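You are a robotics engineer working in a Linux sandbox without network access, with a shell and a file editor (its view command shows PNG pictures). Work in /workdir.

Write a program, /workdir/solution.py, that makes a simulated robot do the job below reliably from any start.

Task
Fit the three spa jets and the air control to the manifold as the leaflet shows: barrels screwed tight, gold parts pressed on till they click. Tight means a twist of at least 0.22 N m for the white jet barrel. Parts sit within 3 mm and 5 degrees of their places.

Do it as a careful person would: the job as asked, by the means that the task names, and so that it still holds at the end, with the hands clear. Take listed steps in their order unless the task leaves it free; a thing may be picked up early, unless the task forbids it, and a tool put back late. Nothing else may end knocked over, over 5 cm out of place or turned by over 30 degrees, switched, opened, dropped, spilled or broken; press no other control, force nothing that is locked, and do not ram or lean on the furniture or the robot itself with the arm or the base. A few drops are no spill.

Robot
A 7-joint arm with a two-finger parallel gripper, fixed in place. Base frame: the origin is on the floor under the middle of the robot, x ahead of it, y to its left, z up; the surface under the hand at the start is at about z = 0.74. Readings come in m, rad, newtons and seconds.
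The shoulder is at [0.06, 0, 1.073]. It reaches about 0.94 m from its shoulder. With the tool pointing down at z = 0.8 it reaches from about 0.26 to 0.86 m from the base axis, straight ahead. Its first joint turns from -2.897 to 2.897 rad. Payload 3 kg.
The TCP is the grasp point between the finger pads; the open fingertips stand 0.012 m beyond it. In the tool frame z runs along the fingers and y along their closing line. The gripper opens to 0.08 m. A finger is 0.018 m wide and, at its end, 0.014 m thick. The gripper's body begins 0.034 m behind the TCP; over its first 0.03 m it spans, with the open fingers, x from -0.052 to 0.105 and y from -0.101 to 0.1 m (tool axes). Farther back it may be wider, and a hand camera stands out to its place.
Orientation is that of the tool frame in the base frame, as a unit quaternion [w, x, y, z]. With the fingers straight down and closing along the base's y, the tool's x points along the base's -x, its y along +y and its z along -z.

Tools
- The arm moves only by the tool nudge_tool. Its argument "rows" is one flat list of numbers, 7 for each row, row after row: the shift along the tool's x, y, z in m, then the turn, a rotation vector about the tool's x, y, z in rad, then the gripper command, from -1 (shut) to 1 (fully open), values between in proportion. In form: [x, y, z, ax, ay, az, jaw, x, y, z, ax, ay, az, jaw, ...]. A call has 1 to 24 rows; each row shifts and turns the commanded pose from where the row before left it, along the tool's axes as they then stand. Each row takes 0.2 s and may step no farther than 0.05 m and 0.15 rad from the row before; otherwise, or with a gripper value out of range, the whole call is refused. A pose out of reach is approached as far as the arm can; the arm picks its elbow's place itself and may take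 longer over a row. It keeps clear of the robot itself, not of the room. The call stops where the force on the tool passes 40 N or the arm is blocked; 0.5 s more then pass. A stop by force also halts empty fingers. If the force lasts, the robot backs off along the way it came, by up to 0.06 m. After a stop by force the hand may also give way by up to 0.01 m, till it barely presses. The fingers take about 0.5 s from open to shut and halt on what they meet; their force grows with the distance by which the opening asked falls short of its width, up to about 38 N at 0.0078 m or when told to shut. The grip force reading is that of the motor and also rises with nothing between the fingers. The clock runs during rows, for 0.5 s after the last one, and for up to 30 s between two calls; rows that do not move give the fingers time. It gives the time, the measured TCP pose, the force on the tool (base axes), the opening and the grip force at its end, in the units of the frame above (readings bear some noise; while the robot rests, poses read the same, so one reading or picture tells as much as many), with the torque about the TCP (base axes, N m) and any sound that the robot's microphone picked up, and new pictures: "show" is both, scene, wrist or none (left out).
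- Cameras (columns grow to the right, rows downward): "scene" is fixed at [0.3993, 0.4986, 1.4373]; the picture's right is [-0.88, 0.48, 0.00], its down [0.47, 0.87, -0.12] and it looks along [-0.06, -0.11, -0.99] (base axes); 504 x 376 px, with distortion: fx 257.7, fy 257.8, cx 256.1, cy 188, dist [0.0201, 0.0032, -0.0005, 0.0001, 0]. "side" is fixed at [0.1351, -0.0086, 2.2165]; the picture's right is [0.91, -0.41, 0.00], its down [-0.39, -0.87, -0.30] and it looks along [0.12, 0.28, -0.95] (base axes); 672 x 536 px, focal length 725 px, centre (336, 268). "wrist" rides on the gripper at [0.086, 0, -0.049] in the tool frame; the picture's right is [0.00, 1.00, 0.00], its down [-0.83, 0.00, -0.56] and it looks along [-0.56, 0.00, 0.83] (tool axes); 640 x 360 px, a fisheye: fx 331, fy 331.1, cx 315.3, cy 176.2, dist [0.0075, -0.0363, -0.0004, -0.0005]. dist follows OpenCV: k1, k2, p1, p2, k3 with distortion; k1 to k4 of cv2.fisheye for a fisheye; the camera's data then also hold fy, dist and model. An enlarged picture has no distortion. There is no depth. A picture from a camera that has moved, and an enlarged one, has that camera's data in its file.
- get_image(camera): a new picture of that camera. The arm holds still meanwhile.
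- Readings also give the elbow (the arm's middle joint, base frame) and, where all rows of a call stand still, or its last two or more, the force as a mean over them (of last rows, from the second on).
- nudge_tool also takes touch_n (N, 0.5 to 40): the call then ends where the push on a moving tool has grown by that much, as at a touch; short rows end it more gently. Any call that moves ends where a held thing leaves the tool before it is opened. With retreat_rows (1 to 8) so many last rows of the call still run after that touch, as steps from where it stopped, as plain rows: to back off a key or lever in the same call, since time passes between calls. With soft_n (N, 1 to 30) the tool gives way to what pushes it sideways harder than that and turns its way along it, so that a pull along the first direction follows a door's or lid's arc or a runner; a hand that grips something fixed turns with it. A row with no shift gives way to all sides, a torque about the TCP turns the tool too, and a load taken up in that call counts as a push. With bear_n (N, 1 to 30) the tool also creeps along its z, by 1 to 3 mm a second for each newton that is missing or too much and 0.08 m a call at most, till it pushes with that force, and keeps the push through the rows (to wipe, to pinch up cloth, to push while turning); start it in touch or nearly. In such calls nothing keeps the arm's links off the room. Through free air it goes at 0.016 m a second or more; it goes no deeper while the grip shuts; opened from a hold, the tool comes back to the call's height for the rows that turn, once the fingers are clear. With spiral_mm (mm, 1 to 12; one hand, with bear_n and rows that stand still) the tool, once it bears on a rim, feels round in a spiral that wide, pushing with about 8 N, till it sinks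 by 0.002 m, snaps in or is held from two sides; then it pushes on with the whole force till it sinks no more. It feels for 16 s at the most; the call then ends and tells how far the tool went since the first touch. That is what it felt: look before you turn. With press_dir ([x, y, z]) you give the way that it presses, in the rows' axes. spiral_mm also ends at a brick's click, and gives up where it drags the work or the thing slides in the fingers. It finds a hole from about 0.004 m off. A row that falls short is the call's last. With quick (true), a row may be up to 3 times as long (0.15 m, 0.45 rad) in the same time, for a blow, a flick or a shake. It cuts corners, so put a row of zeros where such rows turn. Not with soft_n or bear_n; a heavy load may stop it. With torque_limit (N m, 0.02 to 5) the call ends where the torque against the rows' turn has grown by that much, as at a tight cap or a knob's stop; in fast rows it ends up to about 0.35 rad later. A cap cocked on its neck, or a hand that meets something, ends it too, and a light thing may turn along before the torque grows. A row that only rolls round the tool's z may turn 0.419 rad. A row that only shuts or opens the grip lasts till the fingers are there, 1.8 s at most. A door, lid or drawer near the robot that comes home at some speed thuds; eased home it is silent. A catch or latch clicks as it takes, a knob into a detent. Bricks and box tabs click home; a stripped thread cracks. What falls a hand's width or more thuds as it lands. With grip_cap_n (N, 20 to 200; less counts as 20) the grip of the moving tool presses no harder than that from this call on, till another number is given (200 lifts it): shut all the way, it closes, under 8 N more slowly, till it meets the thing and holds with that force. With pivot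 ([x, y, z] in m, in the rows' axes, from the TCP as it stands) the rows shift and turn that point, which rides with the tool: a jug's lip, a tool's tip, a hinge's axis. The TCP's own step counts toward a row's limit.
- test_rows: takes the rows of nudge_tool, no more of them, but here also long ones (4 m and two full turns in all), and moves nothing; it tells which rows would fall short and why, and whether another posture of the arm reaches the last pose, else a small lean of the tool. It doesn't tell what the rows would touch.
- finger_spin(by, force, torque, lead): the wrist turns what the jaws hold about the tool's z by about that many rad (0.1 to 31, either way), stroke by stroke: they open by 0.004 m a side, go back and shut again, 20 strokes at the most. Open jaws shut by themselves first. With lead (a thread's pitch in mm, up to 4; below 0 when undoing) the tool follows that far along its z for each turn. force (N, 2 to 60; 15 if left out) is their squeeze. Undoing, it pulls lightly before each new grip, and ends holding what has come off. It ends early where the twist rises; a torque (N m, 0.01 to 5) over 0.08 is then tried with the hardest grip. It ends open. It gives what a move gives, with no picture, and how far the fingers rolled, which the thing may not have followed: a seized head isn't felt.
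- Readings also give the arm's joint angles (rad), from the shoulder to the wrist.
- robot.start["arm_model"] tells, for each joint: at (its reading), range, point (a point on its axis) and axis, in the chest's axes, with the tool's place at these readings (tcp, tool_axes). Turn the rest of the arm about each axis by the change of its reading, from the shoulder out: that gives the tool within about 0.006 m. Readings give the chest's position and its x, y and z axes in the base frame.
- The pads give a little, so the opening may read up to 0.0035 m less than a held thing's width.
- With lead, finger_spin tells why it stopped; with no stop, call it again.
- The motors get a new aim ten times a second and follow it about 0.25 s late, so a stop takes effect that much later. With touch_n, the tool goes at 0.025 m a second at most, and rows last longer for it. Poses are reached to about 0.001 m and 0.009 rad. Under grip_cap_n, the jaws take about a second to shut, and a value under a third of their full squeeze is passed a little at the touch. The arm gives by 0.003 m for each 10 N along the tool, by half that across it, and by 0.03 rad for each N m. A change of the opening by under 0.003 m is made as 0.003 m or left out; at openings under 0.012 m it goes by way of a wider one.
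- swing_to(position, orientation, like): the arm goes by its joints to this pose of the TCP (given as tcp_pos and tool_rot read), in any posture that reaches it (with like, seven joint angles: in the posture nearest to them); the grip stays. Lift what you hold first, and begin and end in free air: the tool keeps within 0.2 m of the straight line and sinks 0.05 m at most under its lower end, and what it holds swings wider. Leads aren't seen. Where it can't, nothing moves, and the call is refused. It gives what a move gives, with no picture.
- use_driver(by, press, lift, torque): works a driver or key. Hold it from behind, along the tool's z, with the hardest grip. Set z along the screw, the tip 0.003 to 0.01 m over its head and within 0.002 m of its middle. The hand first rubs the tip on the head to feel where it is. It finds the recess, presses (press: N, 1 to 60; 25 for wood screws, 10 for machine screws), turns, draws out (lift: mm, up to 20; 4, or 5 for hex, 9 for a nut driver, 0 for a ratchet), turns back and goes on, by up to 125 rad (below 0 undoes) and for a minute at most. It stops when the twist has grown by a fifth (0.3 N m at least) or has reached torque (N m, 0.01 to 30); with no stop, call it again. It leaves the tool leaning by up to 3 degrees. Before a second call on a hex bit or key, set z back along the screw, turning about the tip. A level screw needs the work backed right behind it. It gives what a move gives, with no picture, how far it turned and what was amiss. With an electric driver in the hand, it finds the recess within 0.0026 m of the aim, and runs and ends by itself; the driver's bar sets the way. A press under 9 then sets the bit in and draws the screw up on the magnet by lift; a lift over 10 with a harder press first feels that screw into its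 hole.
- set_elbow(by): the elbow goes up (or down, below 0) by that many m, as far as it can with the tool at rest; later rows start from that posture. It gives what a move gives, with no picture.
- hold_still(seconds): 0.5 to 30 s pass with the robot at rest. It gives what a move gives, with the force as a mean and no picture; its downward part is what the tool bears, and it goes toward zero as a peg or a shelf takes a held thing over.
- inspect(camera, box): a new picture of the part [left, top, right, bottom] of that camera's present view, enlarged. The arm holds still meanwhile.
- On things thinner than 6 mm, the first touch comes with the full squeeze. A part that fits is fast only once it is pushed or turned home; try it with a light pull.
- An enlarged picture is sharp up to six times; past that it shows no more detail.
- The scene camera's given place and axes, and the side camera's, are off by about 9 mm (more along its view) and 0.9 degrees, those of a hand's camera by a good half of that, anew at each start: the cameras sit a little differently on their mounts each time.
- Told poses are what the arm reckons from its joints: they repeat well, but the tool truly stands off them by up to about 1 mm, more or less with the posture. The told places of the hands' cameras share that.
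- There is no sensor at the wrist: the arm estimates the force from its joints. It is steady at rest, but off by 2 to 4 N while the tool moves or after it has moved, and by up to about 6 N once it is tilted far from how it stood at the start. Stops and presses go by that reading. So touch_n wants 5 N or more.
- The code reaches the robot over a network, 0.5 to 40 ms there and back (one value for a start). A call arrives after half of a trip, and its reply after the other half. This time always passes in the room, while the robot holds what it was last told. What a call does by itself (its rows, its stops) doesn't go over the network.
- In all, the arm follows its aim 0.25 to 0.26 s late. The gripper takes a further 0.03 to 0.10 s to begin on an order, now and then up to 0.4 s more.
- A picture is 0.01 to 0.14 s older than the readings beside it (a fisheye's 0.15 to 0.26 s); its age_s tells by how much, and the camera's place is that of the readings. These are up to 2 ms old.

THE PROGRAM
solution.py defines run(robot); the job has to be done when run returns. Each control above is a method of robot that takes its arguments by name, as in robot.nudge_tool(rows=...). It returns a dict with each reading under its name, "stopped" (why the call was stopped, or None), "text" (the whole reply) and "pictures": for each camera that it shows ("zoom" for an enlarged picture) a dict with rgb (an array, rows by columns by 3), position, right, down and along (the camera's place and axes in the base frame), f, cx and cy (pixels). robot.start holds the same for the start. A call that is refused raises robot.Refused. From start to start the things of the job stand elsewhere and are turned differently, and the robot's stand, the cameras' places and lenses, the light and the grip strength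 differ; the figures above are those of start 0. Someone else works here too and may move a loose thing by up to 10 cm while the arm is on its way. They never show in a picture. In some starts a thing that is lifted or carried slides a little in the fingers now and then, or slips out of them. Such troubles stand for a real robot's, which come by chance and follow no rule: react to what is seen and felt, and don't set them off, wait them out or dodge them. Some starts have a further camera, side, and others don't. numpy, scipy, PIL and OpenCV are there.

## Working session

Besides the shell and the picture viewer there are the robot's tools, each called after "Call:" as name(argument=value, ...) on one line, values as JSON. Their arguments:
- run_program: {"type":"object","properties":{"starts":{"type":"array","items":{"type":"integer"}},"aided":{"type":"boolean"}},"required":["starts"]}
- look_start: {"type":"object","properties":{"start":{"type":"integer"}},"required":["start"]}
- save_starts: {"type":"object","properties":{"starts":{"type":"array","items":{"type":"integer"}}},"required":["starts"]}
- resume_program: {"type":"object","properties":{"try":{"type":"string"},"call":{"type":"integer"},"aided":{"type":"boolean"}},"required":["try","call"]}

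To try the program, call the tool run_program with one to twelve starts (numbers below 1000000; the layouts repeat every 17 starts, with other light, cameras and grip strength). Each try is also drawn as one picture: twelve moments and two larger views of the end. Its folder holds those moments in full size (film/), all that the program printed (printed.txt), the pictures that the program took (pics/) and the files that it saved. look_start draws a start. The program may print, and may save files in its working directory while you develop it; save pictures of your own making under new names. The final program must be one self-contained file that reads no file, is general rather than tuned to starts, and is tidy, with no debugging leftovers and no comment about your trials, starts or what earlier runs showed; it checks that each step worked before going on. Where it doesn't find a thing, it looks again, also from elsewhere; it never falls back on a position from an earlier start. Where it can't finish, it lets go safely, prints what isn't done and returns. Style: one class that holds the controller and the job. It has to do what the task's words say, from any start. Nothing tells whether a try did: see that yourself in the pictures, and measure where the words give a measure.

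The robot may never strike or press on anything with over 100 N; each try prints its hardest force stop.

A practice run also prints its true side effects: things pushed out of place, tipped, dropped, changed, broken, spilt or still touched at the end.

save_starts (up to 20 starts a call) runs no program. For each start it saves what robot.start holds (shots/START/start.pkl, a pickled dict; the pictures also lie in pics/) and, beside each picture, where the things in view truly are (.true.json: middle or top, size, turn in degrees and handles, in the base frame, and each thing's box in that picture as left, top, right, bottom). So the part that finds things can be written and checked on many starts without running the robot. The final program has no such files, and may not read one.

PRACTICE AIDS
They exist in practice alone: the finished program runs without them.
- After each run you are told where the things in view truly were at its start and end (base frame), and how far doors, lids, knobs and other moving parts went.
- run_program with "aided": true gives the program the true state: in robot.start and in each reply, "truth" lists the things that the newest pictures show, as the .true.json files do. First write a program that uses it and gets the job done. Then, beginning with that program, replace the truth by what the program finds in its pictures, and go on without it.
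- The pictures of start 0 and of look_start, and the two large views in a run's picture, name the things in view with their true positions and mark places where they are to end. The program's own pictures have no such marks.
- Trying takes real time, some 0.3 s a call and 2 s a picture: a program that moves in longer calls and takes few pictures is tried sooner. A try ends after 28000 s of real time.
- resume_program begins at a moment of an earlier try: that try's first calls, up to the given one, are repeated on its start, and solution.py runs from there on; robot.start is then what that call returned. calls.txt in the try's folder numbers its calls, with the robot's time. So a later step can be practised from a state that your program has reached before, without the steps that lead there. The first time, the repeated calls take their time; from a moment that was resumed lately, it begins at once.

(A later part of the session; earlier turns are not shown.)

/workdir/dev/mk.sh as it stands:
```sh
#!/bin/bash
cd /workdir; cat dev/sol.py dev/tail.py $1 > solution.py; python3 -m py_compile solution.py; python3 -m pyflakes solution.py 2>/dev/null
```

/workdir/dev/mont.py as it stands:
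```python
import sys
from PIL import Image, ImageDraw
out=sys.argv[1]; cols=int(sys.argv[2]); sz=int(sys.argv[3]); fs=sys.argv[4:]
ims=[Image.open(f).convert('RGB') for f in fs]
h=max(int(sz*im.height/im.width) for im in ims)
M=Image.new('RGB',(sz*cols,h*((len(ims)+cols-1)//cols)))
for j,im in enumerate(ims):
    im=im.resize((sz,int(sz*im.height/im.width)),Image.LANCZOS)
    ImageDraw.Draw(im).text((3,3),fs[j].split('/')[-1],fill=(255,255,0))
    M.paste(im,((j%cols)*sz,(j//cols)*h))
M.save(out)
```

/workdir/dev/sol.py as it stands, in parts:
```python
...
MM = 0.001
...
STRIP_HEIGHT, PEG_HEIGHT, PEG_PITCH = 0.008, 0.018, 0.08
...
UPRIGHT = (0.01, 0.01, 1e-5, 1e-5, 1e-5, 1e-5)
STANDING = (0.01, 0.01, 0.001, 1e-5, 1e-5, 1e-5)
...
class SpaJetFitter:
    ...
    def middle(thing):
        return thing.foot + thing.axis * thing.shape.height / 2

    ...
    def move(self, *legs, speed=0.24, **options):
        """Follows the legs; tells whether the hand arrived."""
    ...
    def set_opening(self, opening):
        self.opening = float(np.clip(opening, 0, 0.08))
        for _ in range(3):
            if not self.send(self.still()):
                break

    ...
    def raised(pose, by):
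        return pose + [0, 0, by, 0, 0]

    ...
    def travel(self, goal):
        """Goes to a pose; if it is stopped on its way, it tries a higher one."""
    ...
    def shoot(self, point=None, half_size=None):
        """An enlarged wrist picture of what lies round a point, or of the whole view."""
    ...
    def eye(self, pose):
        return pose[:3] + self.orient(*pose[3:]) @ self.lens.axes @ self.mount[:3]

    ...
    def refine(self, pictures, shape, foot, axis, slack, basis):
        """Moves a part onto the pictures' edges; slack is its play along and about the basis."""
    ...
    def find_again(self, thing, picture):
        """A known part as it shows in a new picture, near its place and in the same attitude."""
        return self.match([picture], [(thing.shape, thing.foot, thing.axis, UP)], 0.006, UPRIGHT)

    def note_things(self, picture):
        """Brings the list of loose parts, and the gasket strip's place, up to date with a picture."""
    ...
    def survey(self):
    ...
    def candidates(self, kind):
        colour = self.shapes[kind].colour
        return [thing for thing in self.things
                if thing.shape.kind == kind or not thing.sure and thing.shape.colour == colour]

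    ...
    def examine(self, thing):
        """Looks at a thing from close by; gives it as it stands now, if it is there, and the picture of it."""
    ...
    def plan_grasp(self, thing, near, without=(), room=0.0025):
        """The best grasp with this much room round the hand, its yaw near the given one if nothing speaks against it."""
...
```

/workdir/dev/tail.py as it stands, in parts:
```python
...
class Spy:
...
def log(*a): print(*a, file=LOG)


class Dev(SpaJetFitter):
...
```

```bash
cd /workdir; grep -h -E "TRIAL|not seated" runs/052_*/log.txt | cut -c1-170; for s in 34 44; do echo == $s; cat runs/048_start$s/printed.txt; grep -n "" runs/048_start$s/calls.txt | wc -l; done
```

```text
TRIAL d=9 q120 w0 44.9 w 20.7 dz 120 tilt 3 hand [-0.4  0.4  5.7] slide 2.7  [0.76, 0.76] #33
TRIAL d=11 q150 w0 44.9 w 20.7 dz 150 tilt 6 hand [-0.8 -0.6  6.2] slide 5.2  [0.76, 0.76] #44
TRIAL d=11 q90 w0 44.9 w 21.1 dz 90 tilt 0 hand [-0.7  0.4  6.8] slide 5.8  [0.76, 0.76] #55
TRIAL d=11 q120 w0 44.9 w 27.7 dz 120 tilt 1 hand [1.  0.3 5.6] slide 4.6  [0.868, 0.866] #66
not seated [0.203, 0.464, 0.762] 18
TRIAL d=9 q150 w0 44.9 w 20.7 dz 150 tilt 0 hand [0.9 0.2 9.6] slide 6.6  [0.761, 0.76] #83
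not seated [0.266, 0.516, 0.761] 29
not seated [0.306, 0.545, 0.76] 25
TRIAL d=9 q120 w0 44.7 w 20.5 dz 120 tilt 2 hand [-0.   0.   9.6] slide 6.6  [0.76, 0.76] #33
not seated [0.579, -0.146, 0.761] 30
TRIAL d=11 q150 w0 44.5 w 27.8 dz 150 tilt 2 hand [-1.  -0.4  5.5] slide 4.5  [0.9, 0.899] #50
not seated [0.51, -0.092, 0.762] 9
TRIAL d=11 q90 w0 44.7 w 20.3 dz 90 tilt 1 hand [-2.1 -0.5  9. ] slide 8.0  [0.762, 0.761] #68
TRIAL d=11 q120 w0 43.7 w 20.5 dz 120 tilt 1 hand [-0.3 -0.3  3.5] slide 2.5  [0.762, 0.761] #79
TRIAL d=9 q150 w0 43.7 w 20.5 dz 150 tilt 1 hand [-0.5 -0.6  4.8] slide 1.8  [0.762, 0.761] #90
TRIAL d=9 q90 w0 43.5 w 20.3 dz 90 tilt 0 hand [-0.  -0.  12.5] slide 9.5  [0.762, 0.761] #101
TRIAL d=9 q120 w0 43.5 w 20.3 dz 120 tilt 3 hand [ 0.4 -0.3 10.4] slide 7.4  [0.762, 0.761] #112
TRIAL d=11 q150 w0 43.7 w 20.5 dz 150 tilt 1 hand [-0.4 -0.4  3.6] slide 2.6  [0.76, 0.76] #123
TRIAL d=9 q150 w0 44.6 w 12.9 dz 150 tilt 154 hand [  0.8 -22.2 153.2] slide 150.2 stopped [0.76, 0.76] #33
not seated [0.316, 0.509, 0.76] 154
TRIAL d=9 q90 w0 44.6 w 21.1 dz 89 tilt 0 hand [-0.9 -0.   7.3] slide 4.3  [0.76, 0.76] #49
TRIAL d=9 q120 w0 44.6 w 13.2 dz 120 tilt 0 hand [ -0.7   0.6 123.2] slide 120.2 stopped [0.76, 0.76] #60
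TRIAL d=11 q150 w0 44.9 w 11.9 dz 150 tilt 140 hand [-17.7  21.3 155.3] slide 154.3 stopped [0.76, 0.76] #70
not seated [0.346, 0.572, 0.754] 146
TRIAL d=11 q90 w0 44.9 w 21.1 dz 90 tilt 0 hand [ 0.1 -0.7  4.8] slide 3.8  [0.76, 0.754] #86
TRIAL d=11 q120 w0 44.6 w 20.8 dz 120 tilt 2 hand [-0.9 -0.9  7.7] slide 6.7  [0.76, 0.754] #97
TRIAL d=9 q150 w0 43.6 w 20.8 dz 150 tilt 3 hand [-0.5 -0.5  5.8] slide 2.8  [0.76, 0.754] #108
TRIAL d=9 q90 w0 43.6 w 20.5 dz 90 tilt 4 hand [-0.7 -0.   4.9] slide 1.9  [0.76, 0.754] #119
TRIAL d=9 q120 w0 43.6 w 20.1 dz 120 tilt 1 hand [-1.3 -1.1 11.2] slide 8.2  [0.76, 0.754] #130
not seated [0.418, 0.608, 0.762] 7
TRIAL d=11 q150 w0 44.9 w 21.2 dz 150 tilt 3 hand [-0.4  0.5  5.1] slide 4.1  [0.76, 0.76] #33
TRIAL d=11 q90 w0 44.9 w 31.5 dz 90 tilt 3 hand [0.4 0.2 3.5] slide 2.5  [0.837, 0.833] #44
not seated [0.107, 0.524, 0.762] 8
TRIAL d=11 q120 w0 44.9 w 21.4 dz 120 tilt 0 hand [0.4 0.1 9.3] slide 8.3  [0.762, 0.76] #60
TRIAL d=9 q150 w0 44.9 w 20.9 dz 150 tilt 4 hand [ 0.4 -0.1  5.2] slide 2.2  [0.762, 0.76] #71
TRIAL d=9 q90 w0 43.7 w 20.7 dz 90 tilt 0 hand [-1.1  0.2 11.8] slide 8.8  [0.762, 0.76] #82
TRIAL d=9 q120 w0 43.7 w 12.6 dz 120 tilt 156 hand [  1.8 -29.3 123.8] slide 120.8 stopped [0.762, 0.76] #93
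not seated [0.172, 0.609, 0.759] 156
TRIAL d=11 q150 w0 44.9 w 20.7 dz 149 tilt 0 hand [ 2.3  0.1 12.6] slide 11.6  [0.76, 0.755] #109
not seated [0.185, 0.665, 0.762] 16
TRIAL d=11 q120 w0 45.1 w 21.1 dz 120 tilt 2 hand [-0.1 -0.8  4. ] slide 3.0  [0.76, 0.76] #32
TRIAL d=9 q150 w0 44.8 w 20.5 dz 150 tilt 1 hand [-2.7 -0.1 12.4] slide 9.4  [0.76, 0.76] #43
TRIAL d=9 q90 w0 43.7 w 21.1 dz 90 tilt 1 hand [-0.5  0.1  5.1] slide 2.1  [0.76, 0.76] #54
TRIAL d=9 q120 w0 43.7 w 20.8 dz 120 tilt 2 hand [ 0.9 -0.1  7.3] slide 4.3  [0.76, 0.76] #65
TRIAL d=11 q150 w0 44.0 w 20.5 dz 150 tilt 1 hand [-0.  -0.1 10.9] slide 9.9  [0.76, 0.76] #76
TRIAL d=11 q90 w0 44.0 w 20.8 dz 90 tilt 1 hand [-1.  -0.4  3.7] slide 2.7  [0.76, 0.76] #87
TRIAL d=11 q120 w0 45.1 w 21.3 dz 120 tilt 2 hand [ 0.6 -0.2  9.2] slide 8.2  [0.76, 0.76] #102
TRIAL d=9 q150 w0 44.8 w 21.3 dz 150 tilt 2 hand [0.5 0.1 5.6] slide 2.6  [0.76, 0.76] #113
TRIAL d=9 q90 w0 44.8 w 21.1 dz 90 tilt 4 hand [-0.2 -0.1  8.5] slide 5.5  [0.76, 0.76] #124
TRIAL d=9 q120 w0 44.8 w 21.3 dz 119 tilt 5 hand [-0.   0.   5.6] slide 2.6  [0.76, 0.76] #135
TRIAL d=11 q150 w0 45.1 w 21.1 dz 150 tilt 2 hand [0.3 0.2 5.5] slide 4.5  [0.76, 0.76] #146
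TRIAL d=11 q90 w0 44.6 w 20.8 dz 90 tilt 0 hand [-0.1  0.3  7.2] slide 6.2  [0.76, 0.76] #157
TRIAL d=11 q120 w0 44.8 w 21.3 dz 120 tilt 4 hand [-0.6 -0.2  6.3] slide 5.3  [0.76, 0.76] #172
TRIAL d=9 q150 w0 44.8 w 21.3 dz 150 tilt 1 hand [0.  0.3 8.3] slide 5.3  [0.76, 0.76] #183
TRIAL d=9 q90 w0 44.8 w 21.1 dz 90 tilt 5 hand [0.5 0.5 5.2] slide 2.2  [0.76, 0.76] #194
TRIAL d=9 q120 w0 44.8 w 21.3 dz 119 tilt 2 hand [-0.4 -0.   6.3] slide 3.3  [0.76, 0.76] #205
TRIAL d=11 q150 w0 45.1 w 21.3 dz 150 tilt 3 hand [ 0.5 -0.4  5.5] slide 4.5  [0.76, 0.76] #216
TRIAL d=11 q90 w0 45.1 w 21.3 dz 90 tilt 2 hand [0.3 0.1 6.9] slide 5.9  [0.76, 0.76] #227
TRIAL d=11 q150 w0 44.6 w 21.1 dz 150 tilt 0 hand [-0.5 -0.6  5.2] slide 4.2  [0.76, 0.76] #33
not seated [0.193, 0.47, 0.762] 17
TRIAL d=11 q90 w0 45.0 w 20.8 dz 90 tilt 2 hand [-0.1 -1.   4.2] slide 3.2  [0.761, 0.76] #50
TRIAL d=11 q120 w0 45.0 w 20.9 dz 120 tilt 2 hand [-0.7 -0.9  3.5] slide 2.5  [0.761, 0.76] #61
TRIAL d=9 q150 w0 44.9 w 20.9 dz 150 tilt 5 hand [ 0.5 -0.2  4.3] slide 1.3  [0.761, 0.76] #72
TRIAL d=9 q90 w0 44.7 w 20.8 dz 90 tilt 2 hand [-0.6 -0.8  5.3] slide 2.3  [0.761, 0.76] #83
TRIAL d=9 q120 w0 44.7 w 20.8 dz 120 tilt 0 hand [ 0.4 -0.1  7.2] slide 4.2  [0.761, 0.76] #94
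TRIAL d=11 q150 w0 44.7 w 20.9 dz 150 tilt 0 hand [-0.6 -0.5  4.4] slide 3.4  [0.761, 0.76] #105
TRIAL d=11 q90 w0 45.0 w 20.9 dz 90 tilt 3 hand [-1.1 -0.5  8.3] slide 7.3  [0.761, 0.76] #120
TRIAL d=11 q120 w0 45.0 w 20.8 dz 119 tilt 4 hand [-0.1  0.   7.5] slide 6.5  [0.761, 0.76] #131
TRIAL d=9 q150 w0 44.7 w 20.5 dz 150 tilt 1 hand [ 0.2 -0.7  7.1] slide 4.1  [0.761, 0.76] #142
TRIAL d=9 q90 w0 44.7 w 12.7 dz 91 tilt 0 hand [-0.9  0.  93.8] slide 90.8 stopped [0.761, 0.76] #153
TRIAL d=9 q120 w0 43.6 w 20.5 dz 120 tilt 3 hand [-0.6 -0.7  7.1] slide 4.1  [0.761, 0.76] #163
TRIAL d=11 q150 w0 43.9 w 20.4 dz 150 tilt 2 hand [ 0.8 -0.  10.2] slide 9.2  [0.761, 0.76] #174
== 34
The gasket for port 2: the gasket clung to its peg.
The gasket for port 2: the gasket clung to its peg.
The gasket for port 3: the gasket clung to its peg.
The gasket for port 3: the gasket is no longer where it was.
The gasket for port 3: the gasket had shifted in the fingers.
The gasket for port 4: the gasket is no longer where it was.
The gasket for port 4: the gasket clung to its peg.
The gasket for port 4: the gasket doesn't sit right.
Stopping, as no gasket was found. Not done: the gasket on port 4, the nozzle on port 2, the nozzle on port 3, the nozzle on port 4, the barrel on port 2, the barrel on port 3, the barrel on port 4, the spout on port 2, the spout on port 3, the spout on port 4, the ring on port 2, the ring on port 3, the ring on port 4, the spool on port 1, the cap on port 1.
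475
== 44
The gasket for port 3: the gasket slipped out of the fingers.
The gasket for port 3: the fingers met something on their way to the gasket.
The gasket for port 3: the fingers met something on their way to the gasket.
The gasket for port 3: the fingers met something on their way to the gasket.
The gasket for port 3: the fingers met something on their way to the gasket.
The gasket for port 3: the fingers met something on their way to the gasket.
The gasket for port 3: the fingers met something on their way to the gasket.
The gasket for port 3: the fingers met something on their way to the gasket.
The gasket for port 3: the fingers met something on their way to the gasket.
The gasket for port 3: the fingers met something on their way to the gasket.
The gasket for port 3: the fingers met something on their way to the gasket.
The gasket for port 3: the fingers met something on their way to the gasket.
Stopping, as the gasket couldn't be fitted. Not done: the gasket on port 3, the gasket on port 4, the nozzle on port 2, the nozzle on port 3, the nozzle on port 4, the barrel on port 2, the barrel on port 3, the barrel on port 4, the spout on port 2, the spout on port 3, the spout on port 4, the ring on port 2, the ring on port 3, the ring on port 4, the spool on port 1, the cap on port 1.
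365
```

```bash
cd /workdir; cat dev/g1.py | tail -20; ls runs/048_start34/pics | head -150 | tr '\n' ' '; echo; sed -n 20,140p runs/048_start34/calls.txt | cut -c1-150
```

```text
        thing, picture = job.examine(thing)
        g = job.plan_grasp(thing, job.pose[3]); job.opening = g.opening
        job.travel(g.above); close = job.shoot(job.middle(thing), 0.045)
        seen = job.find_again(thing, close)
        thing.foot = job.refine([close, picture], thing.shape, seen.foot, thing.axis, STANDING, np.eye(3)).foot
        pose = job.grasp_pose(thing, job.floor_under(thing), *g.pose[3:], g.hold)[0]
        job.move(g.above + pose - g.pose, pose, touch_n=12); job.move(pose, speed=0.02)
        k += 1; name = names[k % len(names)]; opening, steps = V[name]
        middle, heading = job.strip
        inward = job.level(heading) * np.sign((middle - thing.foot) @ job.level(heading))
        up, tip = UP @ job.rot, np.cross(UP, inward) @ job.rot
        log('VARIANT', name, 'peg', round((thing.foot - middle) @ job.level(heading) * 1e3), 'tip', tip.round(2).tolist(), 'pitch', round(pose[4], 2))
        job.set_opening(opening)
        for lift, turn in [(0, 0)] + steps:
            job.robot.nudge_tool(rows=[*up * lift * MM, *tip * turn, job.jaw()]); job.take_reading(job.robot.last); r = job.robot.last
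            job.shoot(job.pose[:3], 0.06); t = near(job.pose[:3])
            log(f'  #{job.robot.n} dz {1e3 * (job.pose[2] - pose[2]):.1f} turn {turn} w {job.width * 1e3:.1f} gf {r["gripper_force"]} F {r["force"]} z {t["centre"][2]} tilt {t["tilt"]} hand {(t["centre"] - job.pose[:3]) @ job.rot * 1e3}', [x['centre'][2] for x in gs() if x is not t], t['size'])
        job.aim = job.pose[:3], job.rot
        job.set_opening(g.opening); job.move(job.raised(job.pose, 0.04))
        job.note_things(job.shoot())
000_scene.json 000_scene.png 000_side.json 000_side.png 000_wrist.json 000_wrist.png 004_zoom.json 004_zoom.png 006_zoom.json 006_zoom.png 009_zoom.json 009_zoom.png 011_zoom.json 011_zoom.png 014_zoom.json 014_zoom.png 016_zoom.json 016_zoom.png 018_zoom.json 018_zoom.png 021_zoom.json 021_zoom.png 025_zoom.json 025_zoom.png 027_zoom.json 027_zoom.png 031_zoom.json 031_zoom.png 034_zoom.json 034_zoom.png 046_zoom.json 046_zoom.png 049_zoom.json 049_zoom.png 061_zoom.json 061_zoom.png 064_zoom.json 064_zoom.png 078_zoom.json 078_zoom.png 080_zoom.json 080_zoom.png 088_zoom.json 088_zoom.png 097_zoom.json 097_zoom.png 099_zoom.json 099_zoom.png 101_zoom.json 101_zoom.png 113_zoom.json 113_zoom.png 115_zoom.json 115_zoom.png 118_zoom.json 118_zoom.png 119_zoom.json 119_zoom.png 121_zoom.json 121_zoom.png 124_zoom.json 124_zoom.png 135_zoom.json 135_zoom.png 137_zoom.json 137_zoom.png 143_zoom.json 143_zoom.png 145_zoom.json 145_zoom.png 154_zoom.json 154_zoom.png 156_zoom.json 156_zoom.png 161_zoom.json 161_zoom.png 170_zoom.json 170_zoom.png 172_zoom.json 172_zoom.png 174_zoom.json 174_zoom.png 177_zoom.json 177_zoom.png 179_zoom.json 179_zoom.png 190_zoom.json 190_zoom.png 192_zoom.json 192_zoom.png 194_zoom.json 194_zoom.png 197_zoom.json 197_zoom.png 199_zoom.json 199_zoom.png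 201_zoom.json 201_zoom.png 203_zoom.json 203_zoom.png 206_zoom.json 206_zoom.png 208_zoom.json 208_zoom.png 210_zoom.json 210_zoom.png 213_zoom.json 213_zoom.png 215_zoom.json 215_zoom.png 217_zoom.json 217_zoom.png 220_zoom.json 220_zoom.png 223_zoom.json 223_zoom.png 225_zoom.json 225_zoom.png 227_zoom.json 227_zoom.png 229_zoom.json 229_zoom.png 232_zoom.json 232_zoom.png 234_zoom.json 234_zoom.png 236_zoom.json 236_zoom.png 238_zoom.json 238_zoom.png 241_zoom.json 241_zoom.png 243_zoom.json 243_zoom.png 245_zoom.json 245_zoom.png 247_zoom.json 247_zoom.png 250_zoom.json 250_zoom.png 252_zoom.json 252_zoom.png 254_zoom.json 254_zoom.png 256_zoom.json 256_zoom.png 259_zoom.json 259_zoom.png 261_zoom.json 261_zoom.png 
20 37.0 s inspect
21 39.5 s nudge_tool
22 39.6 s inspect
23 58.9 s nudge_tool
24 61.0 s nudge_tool
25 61.0 s inspect
26 64.6 s nudge_tool
27 64.7 s inspect
28 67.0 s nudge_tool
29 68.1 s nudge_tool
30 69.1 s nudge_tool
31 71.0 s nudge_tool
32 73.2 s nudge_tool
33 75.0 s nudge_tool
34 76.0 s nudge_tool
35 77.1 s nudge_tool
36 80.0 s nudge_tool
37 80.0 s inspect
38 83.1 s nudge_tool
39 83.2 s inspect
40 85.5 s nudge_tool
41 86.6 s nudge_tool
42 87.6 s nudge_tool
43 89.5 s nudge_tool
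44 91.7 s nudge_tool
45 94.2 s nudge_tool
46 95.2 s nudge_tool
47 96.3 s nudge_tool
48 99.6 s nudge_tool
49 99.6 s inspect
50 102.9 s nudge_tool
51 103.0 s inspect
52 105.3 s nudge_tool
53 106.5 s nudge_tool
54 108.0 s nudge_tool
55 109.9 s nudge_tool
56 112.0 s nudge_tool
57 115.7 s nudge_tool
58 118.5 s nudge_tool
59 120.3 s nudge_tool
60 121.4 s nudge_tool
61 124.3 s nudge_tool
62 124.4 s inspect
63 127.9 s nudge_tool
64 128.0 s inspect
65 130.0 s nudge_tool
66 131.2 s nudge_tool
67 132.3 s nudge_tool
68 137.8 s nudge_tool
69 138.6 s nudge_tool
70 138.6 s inspect
71 140.3 s nudge_tool
72 141.3 s nudge_tool
73 142.5 s nudge_tool
74 143.4 s nudge_tool
75 144.6 s nudge_tool
76 145.5 s nudge_tool
77 147.1 s nudge_tool
78 147.1 s inspect
79 151.0 s nudge_tool
80 151.1 s inspect
81 154.0 s nudge_tool
82 154.1 s inspect
83 156.4 s nudge_tool
84 157.6 s nudge_tool
85 159.0 s nudge_tool
86 161.1 s nudge_tool
87 163.2 s nudge_tool
88 165.6 s nudge_tool
89 166.5 s nudge_tool
90 167.7 s nudge_tool
91 170.5 s nudge_tool
92 170.5 s inspect
93 173.7 s nudge_tool
94 173.7 s inspect
95 177.2 s nudge_tool
96 177.3 s inspect
97 177.9 s inspect
98 180.7 s nudge_tool
99 180.7 s inspect
100 193.0 s nudge_tool
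101 193.0 s inspect
102 195.2 s nudge_tool
103 196.4 s nudge_tool
104 197.3 s nudge_tool
105 200.2 s nudge_tool
106 202.9 s nudge_tool
107 203.9 s nudge_tool
108 205.0 s nudge_tool
109 206.0 s nudge_tool
110 209.2 s nudge_tool
111 209.2 s inspect
112 212.6 s nudge_tool
113 212.7 s inspect
114 214.6 s nudge_tool
115 215.7 s nudge_tool
116 216.7 s nudge_tool
117 221.3 s nudge_tool
118 221.4 s inspect
119 227.0 s nudge_tool
120 227.1 s inspect
121 228.8 s nudge_tool
122 229.9 s nudge_tool
123 231.1 s nudge_tool
124 232.3 s nudge_tool
125 233.2 s nudge_tool
126 239.5 s nudge_tool
127 239.5 s inspect
128 242.6 s nudge_tool
129 242.7 s inspect
130 244.6 s nudge_tool
131 245.8 s nudge_tool
132 246.7 s nudge_tool
133 250.2 s nudge_tool
134 250.2 s inspect
135 251.7 s nudge_tool
136 252.7 s nudge_tool
137 254.1 s nudge_tool
138 255.1 s nudge_tool
139 256.2 s nudge_tool
140 257.2 s nudge_tool
```

```bash
cd /workdir; P=runs/048_start34/pics; python3 dev/mont.py /tmp/m34.png 6 260 $(for n in 156 161 170 172 174 177 179 190 192 194 197 199 201 203 206 208 210 213; do echo $P/${n}_zoom.png; done); P=runs/048_start44/pics; python3 dev/mont.py /tmp/m44.png 6 260 $(ls $P/*_zoom.png | sed -n 12,35p); ls $P/*_zoom.png | sed -n 12,35p | xargs -n1 basename | tr '\n' ' '; grep -n "V = " -A12 dev/g1.py
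```

```text
033_zoom.png 046_zoom.png 048_zoom.png 056_zoom.png 065_zoom.png 068_zoom.png 070_zoom.png 080_zoom.png 082_zoom.png 085_zoom.png 087_zoom.png 090_zoom.png 093_zoom.png 095_zoom.png 098_zoom.png 100_zoom.png 102_zoom.png 105_zoom.png 107_zoom.png 109_zoom.png 112_zoom.png 114_zoom.png 116_zoom.png 119_zoom.png 7:    V = {'L45.5': (0.0455, [(2, 0)] * 5), 'L45': (0.045, [(2, 0)] * 5), 'L44.5': (0.0445, [(2, 0)] * 5),
8-         'straight': (0.0125, [(0, 0), (1, 0), (1, 0), (1, 0), (1, 0), (2, 0)]),
9-         'pivot': (0.0125, [(1.3, .07)] * 4 + [(2, 0), (2, 0), (4, 0), (0, -.14), (0, -.14)]),
10-         'press': (0.0125, [(0.8, .07)] * 4 + [(2, 0), (2, 0), (4, 0), (0, -.14), (0, -.14)]),
11-         'Lpivot': (0.044, [(1.3, .07)] * 4 + [(2, 0), (2, 0), (4, 0), (0, -.14), (0, -.14)])}
12-    names = list(V); k = int(abs(job.ports[0, 0]) * 1e4 + abs(job.strip[0][1]) * 1e4)
13-    for thing in sorted(job.candidates('gasket'), key=lambda t: t.foot[1]):
14-        thing, picture = job.examine(thing)
15-        g = job.plan_grasp(thing, job.pose[3]); job.opening = g.opening
16-        job.travel(g.above); close = job.shoot(job.middle(thing), 0.045)
17-        seen = job.find_again(thing, close)
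18-        thing.foot = job.refine([close, picture], thing.shape, seen.foot, thing.axis, STANDING, np.eye(3)).foot
19-        pose = job.grasp_pose(thing, job.floor_under(thing), *g.pose[3:], g.hold)[0]
```

View /tmp/m34.png

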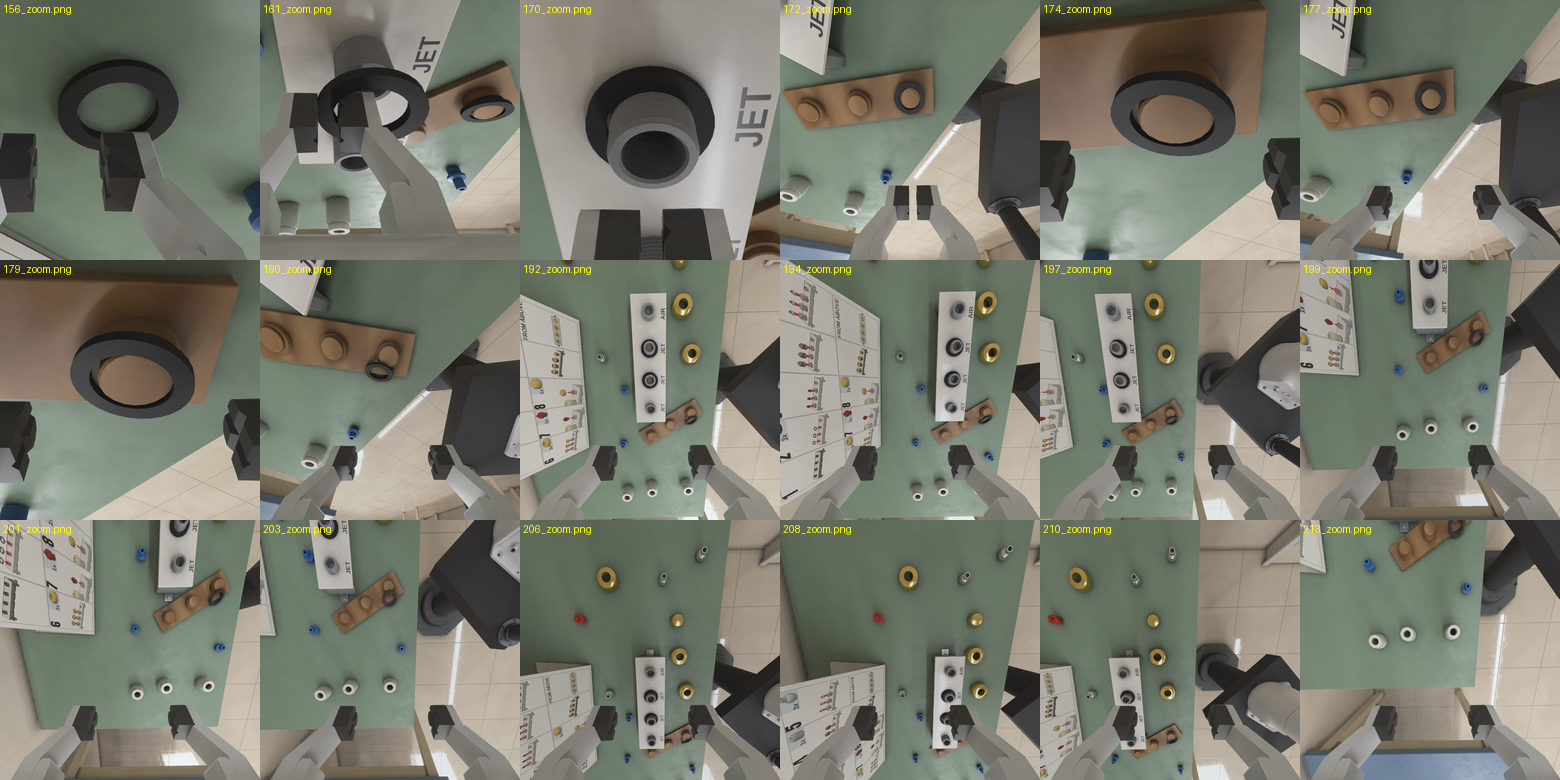

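View /tmp/m44.png

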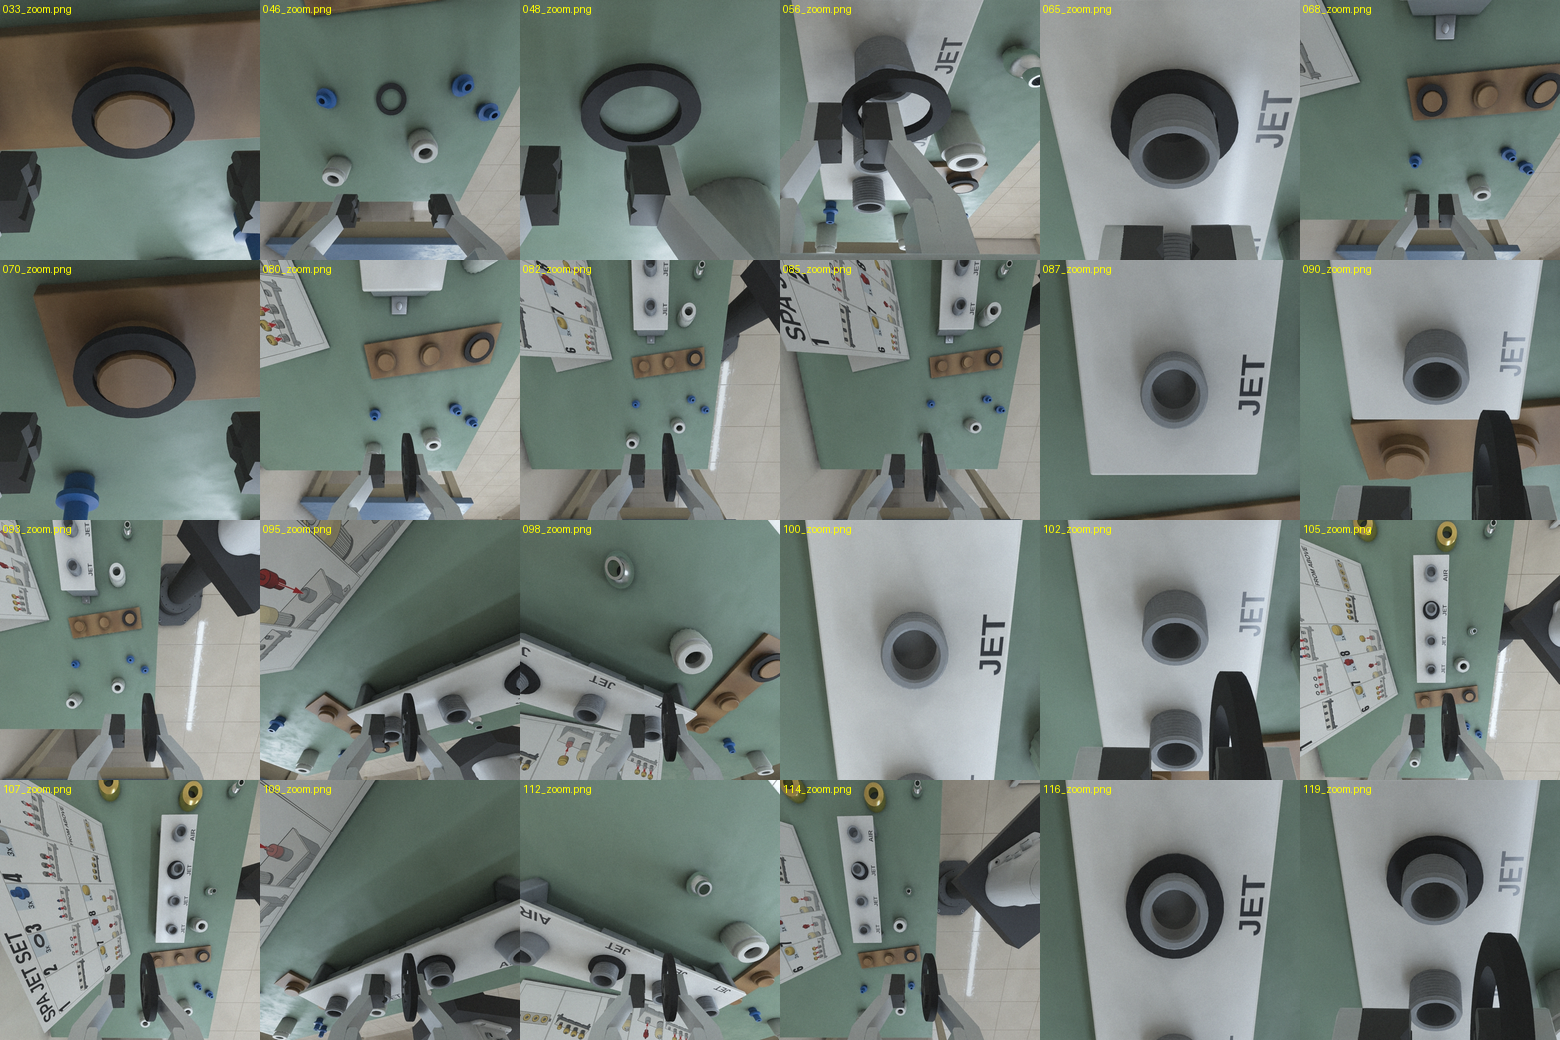

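```bash
cd /workdir; grep -h -A7 "VARIANT L" runs/049_*/log.txt | cut -c1-175 | head -60; P=runs/048_start34/pics; ls $P/*_zoom.png | xargs -n1 basename | cut -c1-3 | tr '\n' ' '; grep -n -v -E "inspect" runs/048_start34/calls.txt | awk '{print $1}' | cut -d: -f2 | tr '\n' ' ' | cut -c600-
```

```text
VARIANT L45 peg -81 tip [-1.0, 0.0, -0.0] pitch 0.0
  #32 dz -0.2 turn 0 w 46.0 gf 2.8 F [1.4, -1.0, 0.4] z 0.761 tilt 3 hand [0.3 0.  0.6] [0.76, 0.76] [0.046, 0.046, 0.004]
  #34 dz 2.0 turn 0 w 46.0 gf 3.1 F [0.3, 0.3, 0.5] z 0.763 tilt 3 hand [ 0.2 -0.1  0.8] [0.76, 0.76] [0.046, 0.046, 0.004]
   #35 nudge_tool {} ['stopped in row 1: the held thing left the tool'] F [1.3, 0.4, -0.8] z 765.8
  #36 dz 4.0 turn 0 w 44.6 gf 36.6 F [1.3, 0.4, -0.8] z 0.764 tilt 3 hand [0.3 0.  1.8] [0.76, 0.76] [0.046, 0.046, 0.004]
  #38 dz 5.8 turn 0 w 45.3 gf 0.0 F [-0.3, 0.4, 1.3] z 0.76 tilt 0 hand [ 0.4 -0.3  7.6] [0.76, 0.76] [0.046, 0.046, 0.004]
  #40 dz 8.1 turn 0 w 45.8 gf 4.4 F [0.1, -0.3, 0.7] z 0.762 tilt 0 hand [ 0.3 -0.3  7.9] [0.76, 0.76] [0.046, 0.046, 0.004]
  #42 dz 9.9 turn 0 w 45.3 gf 2.5 F [-1.4, -1.0, -0.3] z 0.764 tilt 0 hand [ 0.5 -0.2  7.7] [0.76, 0.76] [0.046, 0.046, 0.004]
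--
VARIANT L44.5 peg -1 tip [-1.0, -0.0, 0.0] pitch 0.0
  #54 dz -0.3 turn 0 w 45.8 gf 4.4 F [0.9, 0.3, 1.3] z 0.76 tilt 1 hand [-0.9 -0.8  1.6] [0.76, 0.76] [0.046, 0.046, 0.004]
  #56 dz 1.7 turn 0 w 45.8 gf 4.3 F [1.1, -1.5, -0.5] z 0.762 tilt 1 hand [-0.5  0.3  1.6] [0.76, 0.76] [0.046, 0.046, 0.004]
  #58 dz 3.6 turn 0 w 45.5 gf 4.3 F [-0.3, -2.1, -0.3] z 0.764 tilt 1 hand [-1.  -0.6  1.5] [0.76, 0.76] [0.046, 0.046, 0.004]
   #59 nudge_tool {} ['stopped in row 1: the held thing left the tool'] F [-0.2, -1.6, -0.2] z 768.1
  #60 dz 6.2 turn 0 w 44.9 gf 3.0 F [-0.2, -1.6, -0.2] z 0.764 tilt 1 hand [-0.8  0.2  4.1] [0.76, 0.76] [0.046, 0.046, 0.004]
   #61 nudge_tool {} ['stopped in row 1: the held thing left the tool'] F [0.0, -2.0, -1.3] z 770.2
  #62 dz 8.3 turn 0 w 44.6 gf 1.5 F [0.0, -2.0, -1.3] z 0.764 tilt 0 hand [-0.7  0.3  6.2] [0.76, 0.76] [0.046, 0.046, 0.004]
--
VARIANT L45.5 peg -80 tip [1.0, 0.02, -0.0] pitch 0.0
  #32 dz 0.6 turn 0 w 46.0 gf 0.3 F [0.4, 0.2, 0.0] z 0.761 tilt 0 hand [-0.3  0.4  2.3] [0.76, 0.76] [0.046, 0.046, 0.004]
  #34 dz 2.5 turn 0 w 46.0 gf 0.0 F [-0.2, 1.9, 0.7] z 0.763 tilt 0 hand [-0.3  0.4  2.2] [0.76, 0.76] [0.046, 0.046, 0.004]
  #36 dz 4.5 turn 0 w 46.0 gf 0.2 F [-0.9, 0.5, -0.6] z 0.765 tilt 0 hand [-0.4  0.4  2.2] [0.76, 0.76] [0.046, 0.046, 0.004]
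  #38 dz 6.8 turn 0 w 46.0 gf 0.2 F [0.4, 0.5, -0.1] z 0.767 tilt 0 hand [-0.2  0.5  2.5] [0.76, 0.76] [0.046, 0.046, 0.004]
  #40 dz 8.4 turn 0 w 46.0 gf 0.2 F [-0.4, 0.4, -0.1] z 0.769 tilt 0 hand [-0.4  0.4  2.1] [0.76, 0.76] [0.046, 0.046, 0.004]
  #42 dz 10.6 turn 0 w 46.0 gf 0.4 F [0.9, 0.6, -1.0] z 0.771 tilt 0 hand [-0.6  0.5  2.3] [0.76, 0.76] [0.046, 0.046, 0.004]
#49 t=89 up gasket s=0.65 d [-0.6  1.   0. ] ax [ 0. -0.] true-off [-1.1 -0.6 -0.4] tilt 0
VARIANT L45 peg 1 tip [-1.0, -0.02, -0.0] pitch 0.0
  #54 dz -0.2 turn 0 w 45.8 gf 5.5 F [-1.9, 0.5, 1.4] z 0.761 tilt 3 hand [-0.4  1.2  1.2] [0.76, 0.76] [0.046, 0.046, 0.004]
  #56 dz 2.0 turn 0 w 45.8 gf 4.6 F [-1.6, -0.3, 1.1] z 0.763 tilt 3 hand [-0.6  1.   1.4] [0.76, 0.76] [0.046, 0.046, 0.004]
   #57 nudge_tool {} ['stopped in row 1: the held thing left the tool'] F [1.0, 5.2, 0.1] z 766.6
  #58 dz 4.2 turn 0 w 45.3 gf 2.2 F [1.0, 5.2, 0.1] z 0.764 tilt 3 hand [-0.6  0.9  2.6] [0.76, 0.76] [0.046, 0.046, 0.004]
   #59 nudge_tool {} ['stopped in row 1: the held thing left the tool'] F [0.2, 3.3, -0.6] z 768.5
  #60 dz 6.1 turn 0 w 45.1 gf 2.0 F [0.2, 3.3, -0.6] z 0.764 tilt 2 hand [-0.4  0.9  4.5] [0.76, 0.76] [0.046, 0.046, 0.004]
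   #61 nudge_tool {} ['stopped in row 1: the held thing left the tool'] F [-0.1, 1.0, 0.0] z 770.7
--
VARIANT L44.5 peg 81 tip [-1.0, -0.01, -0.0] pitch 0.0
  #76 dz 0.2 turn 0 w 45.5 gf 10.9 F [-2.3, -0.1, 0.2] z 0.761 tilt 2 hand [0.4 0.7 1.6] [0.76, 0.76] [0.046, 0.046, 0.004]
  #78 dz 2.5 turn 0 w 45.5 gf 11.2 F [-0.5, -1.1, -0.8] z 0.763 tilt 2 hand [-0.   0.8  1.9] [0.76, 0.76] [0.046, 0.046, 0.004]
   #79 nudge_tool {} ['stopped in row 1: the held thing left the tool'] F [-0.2, 0.7, -0.1] z 766.7
  #80 dz 4.3 turn 0 w 44.7 gf 7.6 F [-0.2, 0.7, -0.1] z 0.764 tilt 2 hand [0.1 0.7 2.7] [0.76, 0.76] [0.046, 0.046, 0.004]
   #81 nudge_tool {} ['stopped in row 1: the held thing left the tool'] F [0.1, 1.8, 1.0] z 768.4
  #82 dz 6.0 turn 0 w 44.9 gf 0.0 F [0.1, 1.8, 1.0] z 0.764 tilt 1 hand [0.3 0.8 4.4] [0.76, 0.76] [0.046, 0.046, 0.004]
  #84 dz 8.1 turn 0 w 45.3 gf 7.6 F [-0.2, 1.8, 0.7] z 0.762 tilt 0 hand [0.3 0.6 8.5] [0.76, 0.76] [0.046, 0.046, 0.004]
--
VARIANT Lpivot peg 78 tip [1.0, 0.01, 0.0] pitch 0.0
  #93 dz -0.9 turn 0 w 45.8 gf 6.7 F [0.7, 0.5, -0.2] z 0.761 tilt 3 hand [-0.9 -0.1  0.5] [0.761, 0.76] [0.046, 0.046, 0.004]
  #95 dz 0.7 turn 0.07 w 45.8 gf 6.8 F [0.5, 1.1, 0.3] z 0.762 tilt 1 hand [-0.5  0.7  1.1] [0.76, 0.76] [0.046, 0.046, 0.004]
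  #97 dz 2.9 turn 0.07 w 45.8 gf 7.0 F [-0.2, 0.2, 1.5] z 0.765 tilt 5 hand [-0.4  0.4  0.2] [0.76, 0.76] [0.046, 0.046, 0.004]
   #98 nudge_tool {} ['stopped in row 1: the held thing left the tool'] F [0.0, 0.6, -0.4] z 767.7
  #99 dz 5.3 turn 0.07 w 45.3 gf 6.1 F [0.0, 0.6, -0.4] z 0.765 tilt 7 hand [0.1 0.1 2.7] [0.76, 0.76] [0.046, 0.046, 0.004]
   #100 nudge_tool {} ['stopped in row 1: the held thing left the tool'] F [0.2, -0.2, 1.3] z 769.6
  #101 dz 7.2 turn 0.07 w 43.5 gf 0.1 F [0.2, -0.2, 1.3] z 0.762 tilt 6 hand [-0.3  0.4  7.8] [0.76, 0.76] [0.046, 0.046, 0.004]
--
VARIANT L44.5 peg -80 tip [-1.0, 0.05, 0.0] pitch 0.0
  #32 dz 0.3 turn 0 w 45.8 gf 4.6 F [-0.1, 0.3, 1.1] z 0.762 tilt 5 hand [-1.4  0.1  0.6] [0.76, 0.76] [0.046, 0.046, 0.004]
  #34 dz 2.3 turn 0 w 45.8 gf 4.3 F [0.4, 0.5, 0.3] z 0.764 tilt 5 hand [-1.3  0.2  0.6] [0.76, 0.76] [0.046, 0.046, 0.004]
   #35 nudge_tool {} ['stopped in row 1: the held thing left the tool'] F [0.1, 0.4, -0.9] z 766.4
  #36 dz 4.1 turn 0 w 45.1 gf 2.7 F [0.1, 0.4, -0.9] z 0.764 tilt 5 hand [-1.2  0.5  2.4] [0.76, 0.76] [0.046, 0.046, 0.004]
   #37 nudge_tool {} ['stopped in row 1: the held thing left the tool'] F [0.2, 0.0, -0.6] z 768.6
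  #38 dz 6.3 turn 0 w 45.1 gf 2.8 F [0.2, 0.0, -0.6] z 0.764 tilt 6 hand [-1.3  0.1  4.6] [0.76, 0.76] [0.046, 0.046, 0.004]
004 006 009 011 014 016 018 021 025 027 031 034 046 049 061 064 078 080 088 097 099 101 113 115 118 119 121 124 135 137 143 145 154 156 161 170 172 174 177 179 190 192 194 197 199 201 203 206 208 210 213 215 217 220 223 225 227 229 232 234 236 238 241 243 245 247 250 252 254 256 259 261 263 265 267 269 272 274 276 278 280 282 283 286 288 298 299 302 304 309 317 319 321 324 326 328 330 332 334 336 339 341 343 345 347 349 351 353 356 358 360 362 364 366 368 370 373 375 377 380 382 384 386 388 391 392 394 396 397 399 403 404 406 408 411 413 415 418 420 422 424 426 428 430 432 434 437 439 441 443 445 447 449 451 453 456 458 461 463 465 467 469 471 473 476 478 480 482 484 486 488 490 492 495 497 499 501 503 505 507 509 511 513 516 518 520 523 525 527 255 256 257 260 262 264 265 266 267 269 270 271 272 273 274 275 277 279 281 283 285 287 289 291 293 295 297 299 301 303 305 307 309 311 313 315 317 319 321 323 325 327 329 331 333 334 336 338 340 342 344 347 349 352 354 355 358 360 362 363 365 367 369 371 373 375 377 379 381 383 385 387 389 391 393 395 397 399 401 403 405 407 409 410 412 414 416 418 420 422 424 426 428 430 432 434 436 438 440 442 444 446 448 450 452 454 456 458 460 462 464 466 468 469 471 473 475 
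```

```bash
cd /workdir; cat > dev/g3.py <<'EOF'


def run(robot):
    job = Dev(Spy(robot)); job.survey(); job.focus = job.ports[1]
    def gs(): return [t for t in job.robot.truth if 'gasket' in t['name']]
    def near(p): return min(gs(), key=lambda t: np.linalg.norm(np.array(t['centre']) - p))
    def state():
        job.shoot(job.pose[:3], 0.06); t = near(job.pose[:3])
        return f'w {job.width * 1e3:.1f} z {t["centre"][2]} tilt {t["tilt"]} hand {(t["centre"] - job.pose[:3]) @ job.rot * 1e3}', ((t["centre"] - job.pose[:3]) @ job.rot)
    V = list(product(OPENINGS, SPEEDS))
    k = int(abs(job.ports[0, 0]) * 1e4 + abs(job.strip[0][1]) * 1e4)
    things = sorted(job.candidates('gasket'), key=lambda t: t.foot[1])
    for thing in things:
        thing, picture = job.examine(thing)
        if thing is None: continue
        g = job.plan_grasp(thing, job.pose[3]); job.opening = g.opening
        for rep in range(REPS):
            job.travel(g.above); close = job.shoot(job.middle(thing), 0.045)
            t = near(job.middle(thing))
            if abs(t['centre'][2] - 0.760) > 0.0011 or t['tilt'] > 2: log('not seated', t['centre'], t['tilt']); break
            seen = job.find_again(thing, close)
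            thing.foot = job.refine([close], thing.shape, seen.foot, thing.axis, UPRIGHT, np.eye(3)).foot if rep else job.refine([close, picture], thing.shape, seen.foot, thing.axis, STANDING, np.eye(3)).foot
            k += 1; c, speed = V[k % len(V)]
            pose = np.r_[job.middle(thing)[:2], job.table + PEG_HEIGHT + 0.002 + 0.012 - 11 * MM, g.pose[3], 0]
            job.move(job.raised(pose, 0.02), pose, touch_n=12); job.move(pose, speed=0.02)
            job.set_opening(c * MM); w0, gf = job.width, job.robot.last['gripper_force']
            job.move(job.raised(pose, 0.016), speed=speed); gf1 = job.robot.last['gripper_force']
            a, off = state(); b = ''
            if off[2] < 0.011:
                here = job.pose.copy()
                job.move(here + [0.04, 0, 0.04, 0.3, 0], here, speed=0.11)
                b, off = state()
            log(f'TRIAL c={c} v={speed} w0 {w0 * 1e3:.1f} gf {gf} {gf1} | {a} | {b} #{job.robot.n}')
            if off[2] < 0.011:
                job.move(job.raised(pose, off[2]), speed=0.02)
            job.set_opening(g.opening)
        job.move(job.raised(job.pose, 0.04))
        job.note_things(job.shoot())


REPS = 5
OPENINGS = (45.9, 45.7, 45.5, 45.3, 45.1)
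SPEEDS = (0.012, 0.08)
EOF
dev/mk.sh dev/g3.py; P=runs/048_start34/pics; python3 dev/mont.py /tmp/m34.png 6 260 $(for n in 282 283 286 288 298 299 302 304 309 317 319 321; do echo $P/${n}_zoom.png; done)
```

```text
(no output)
```

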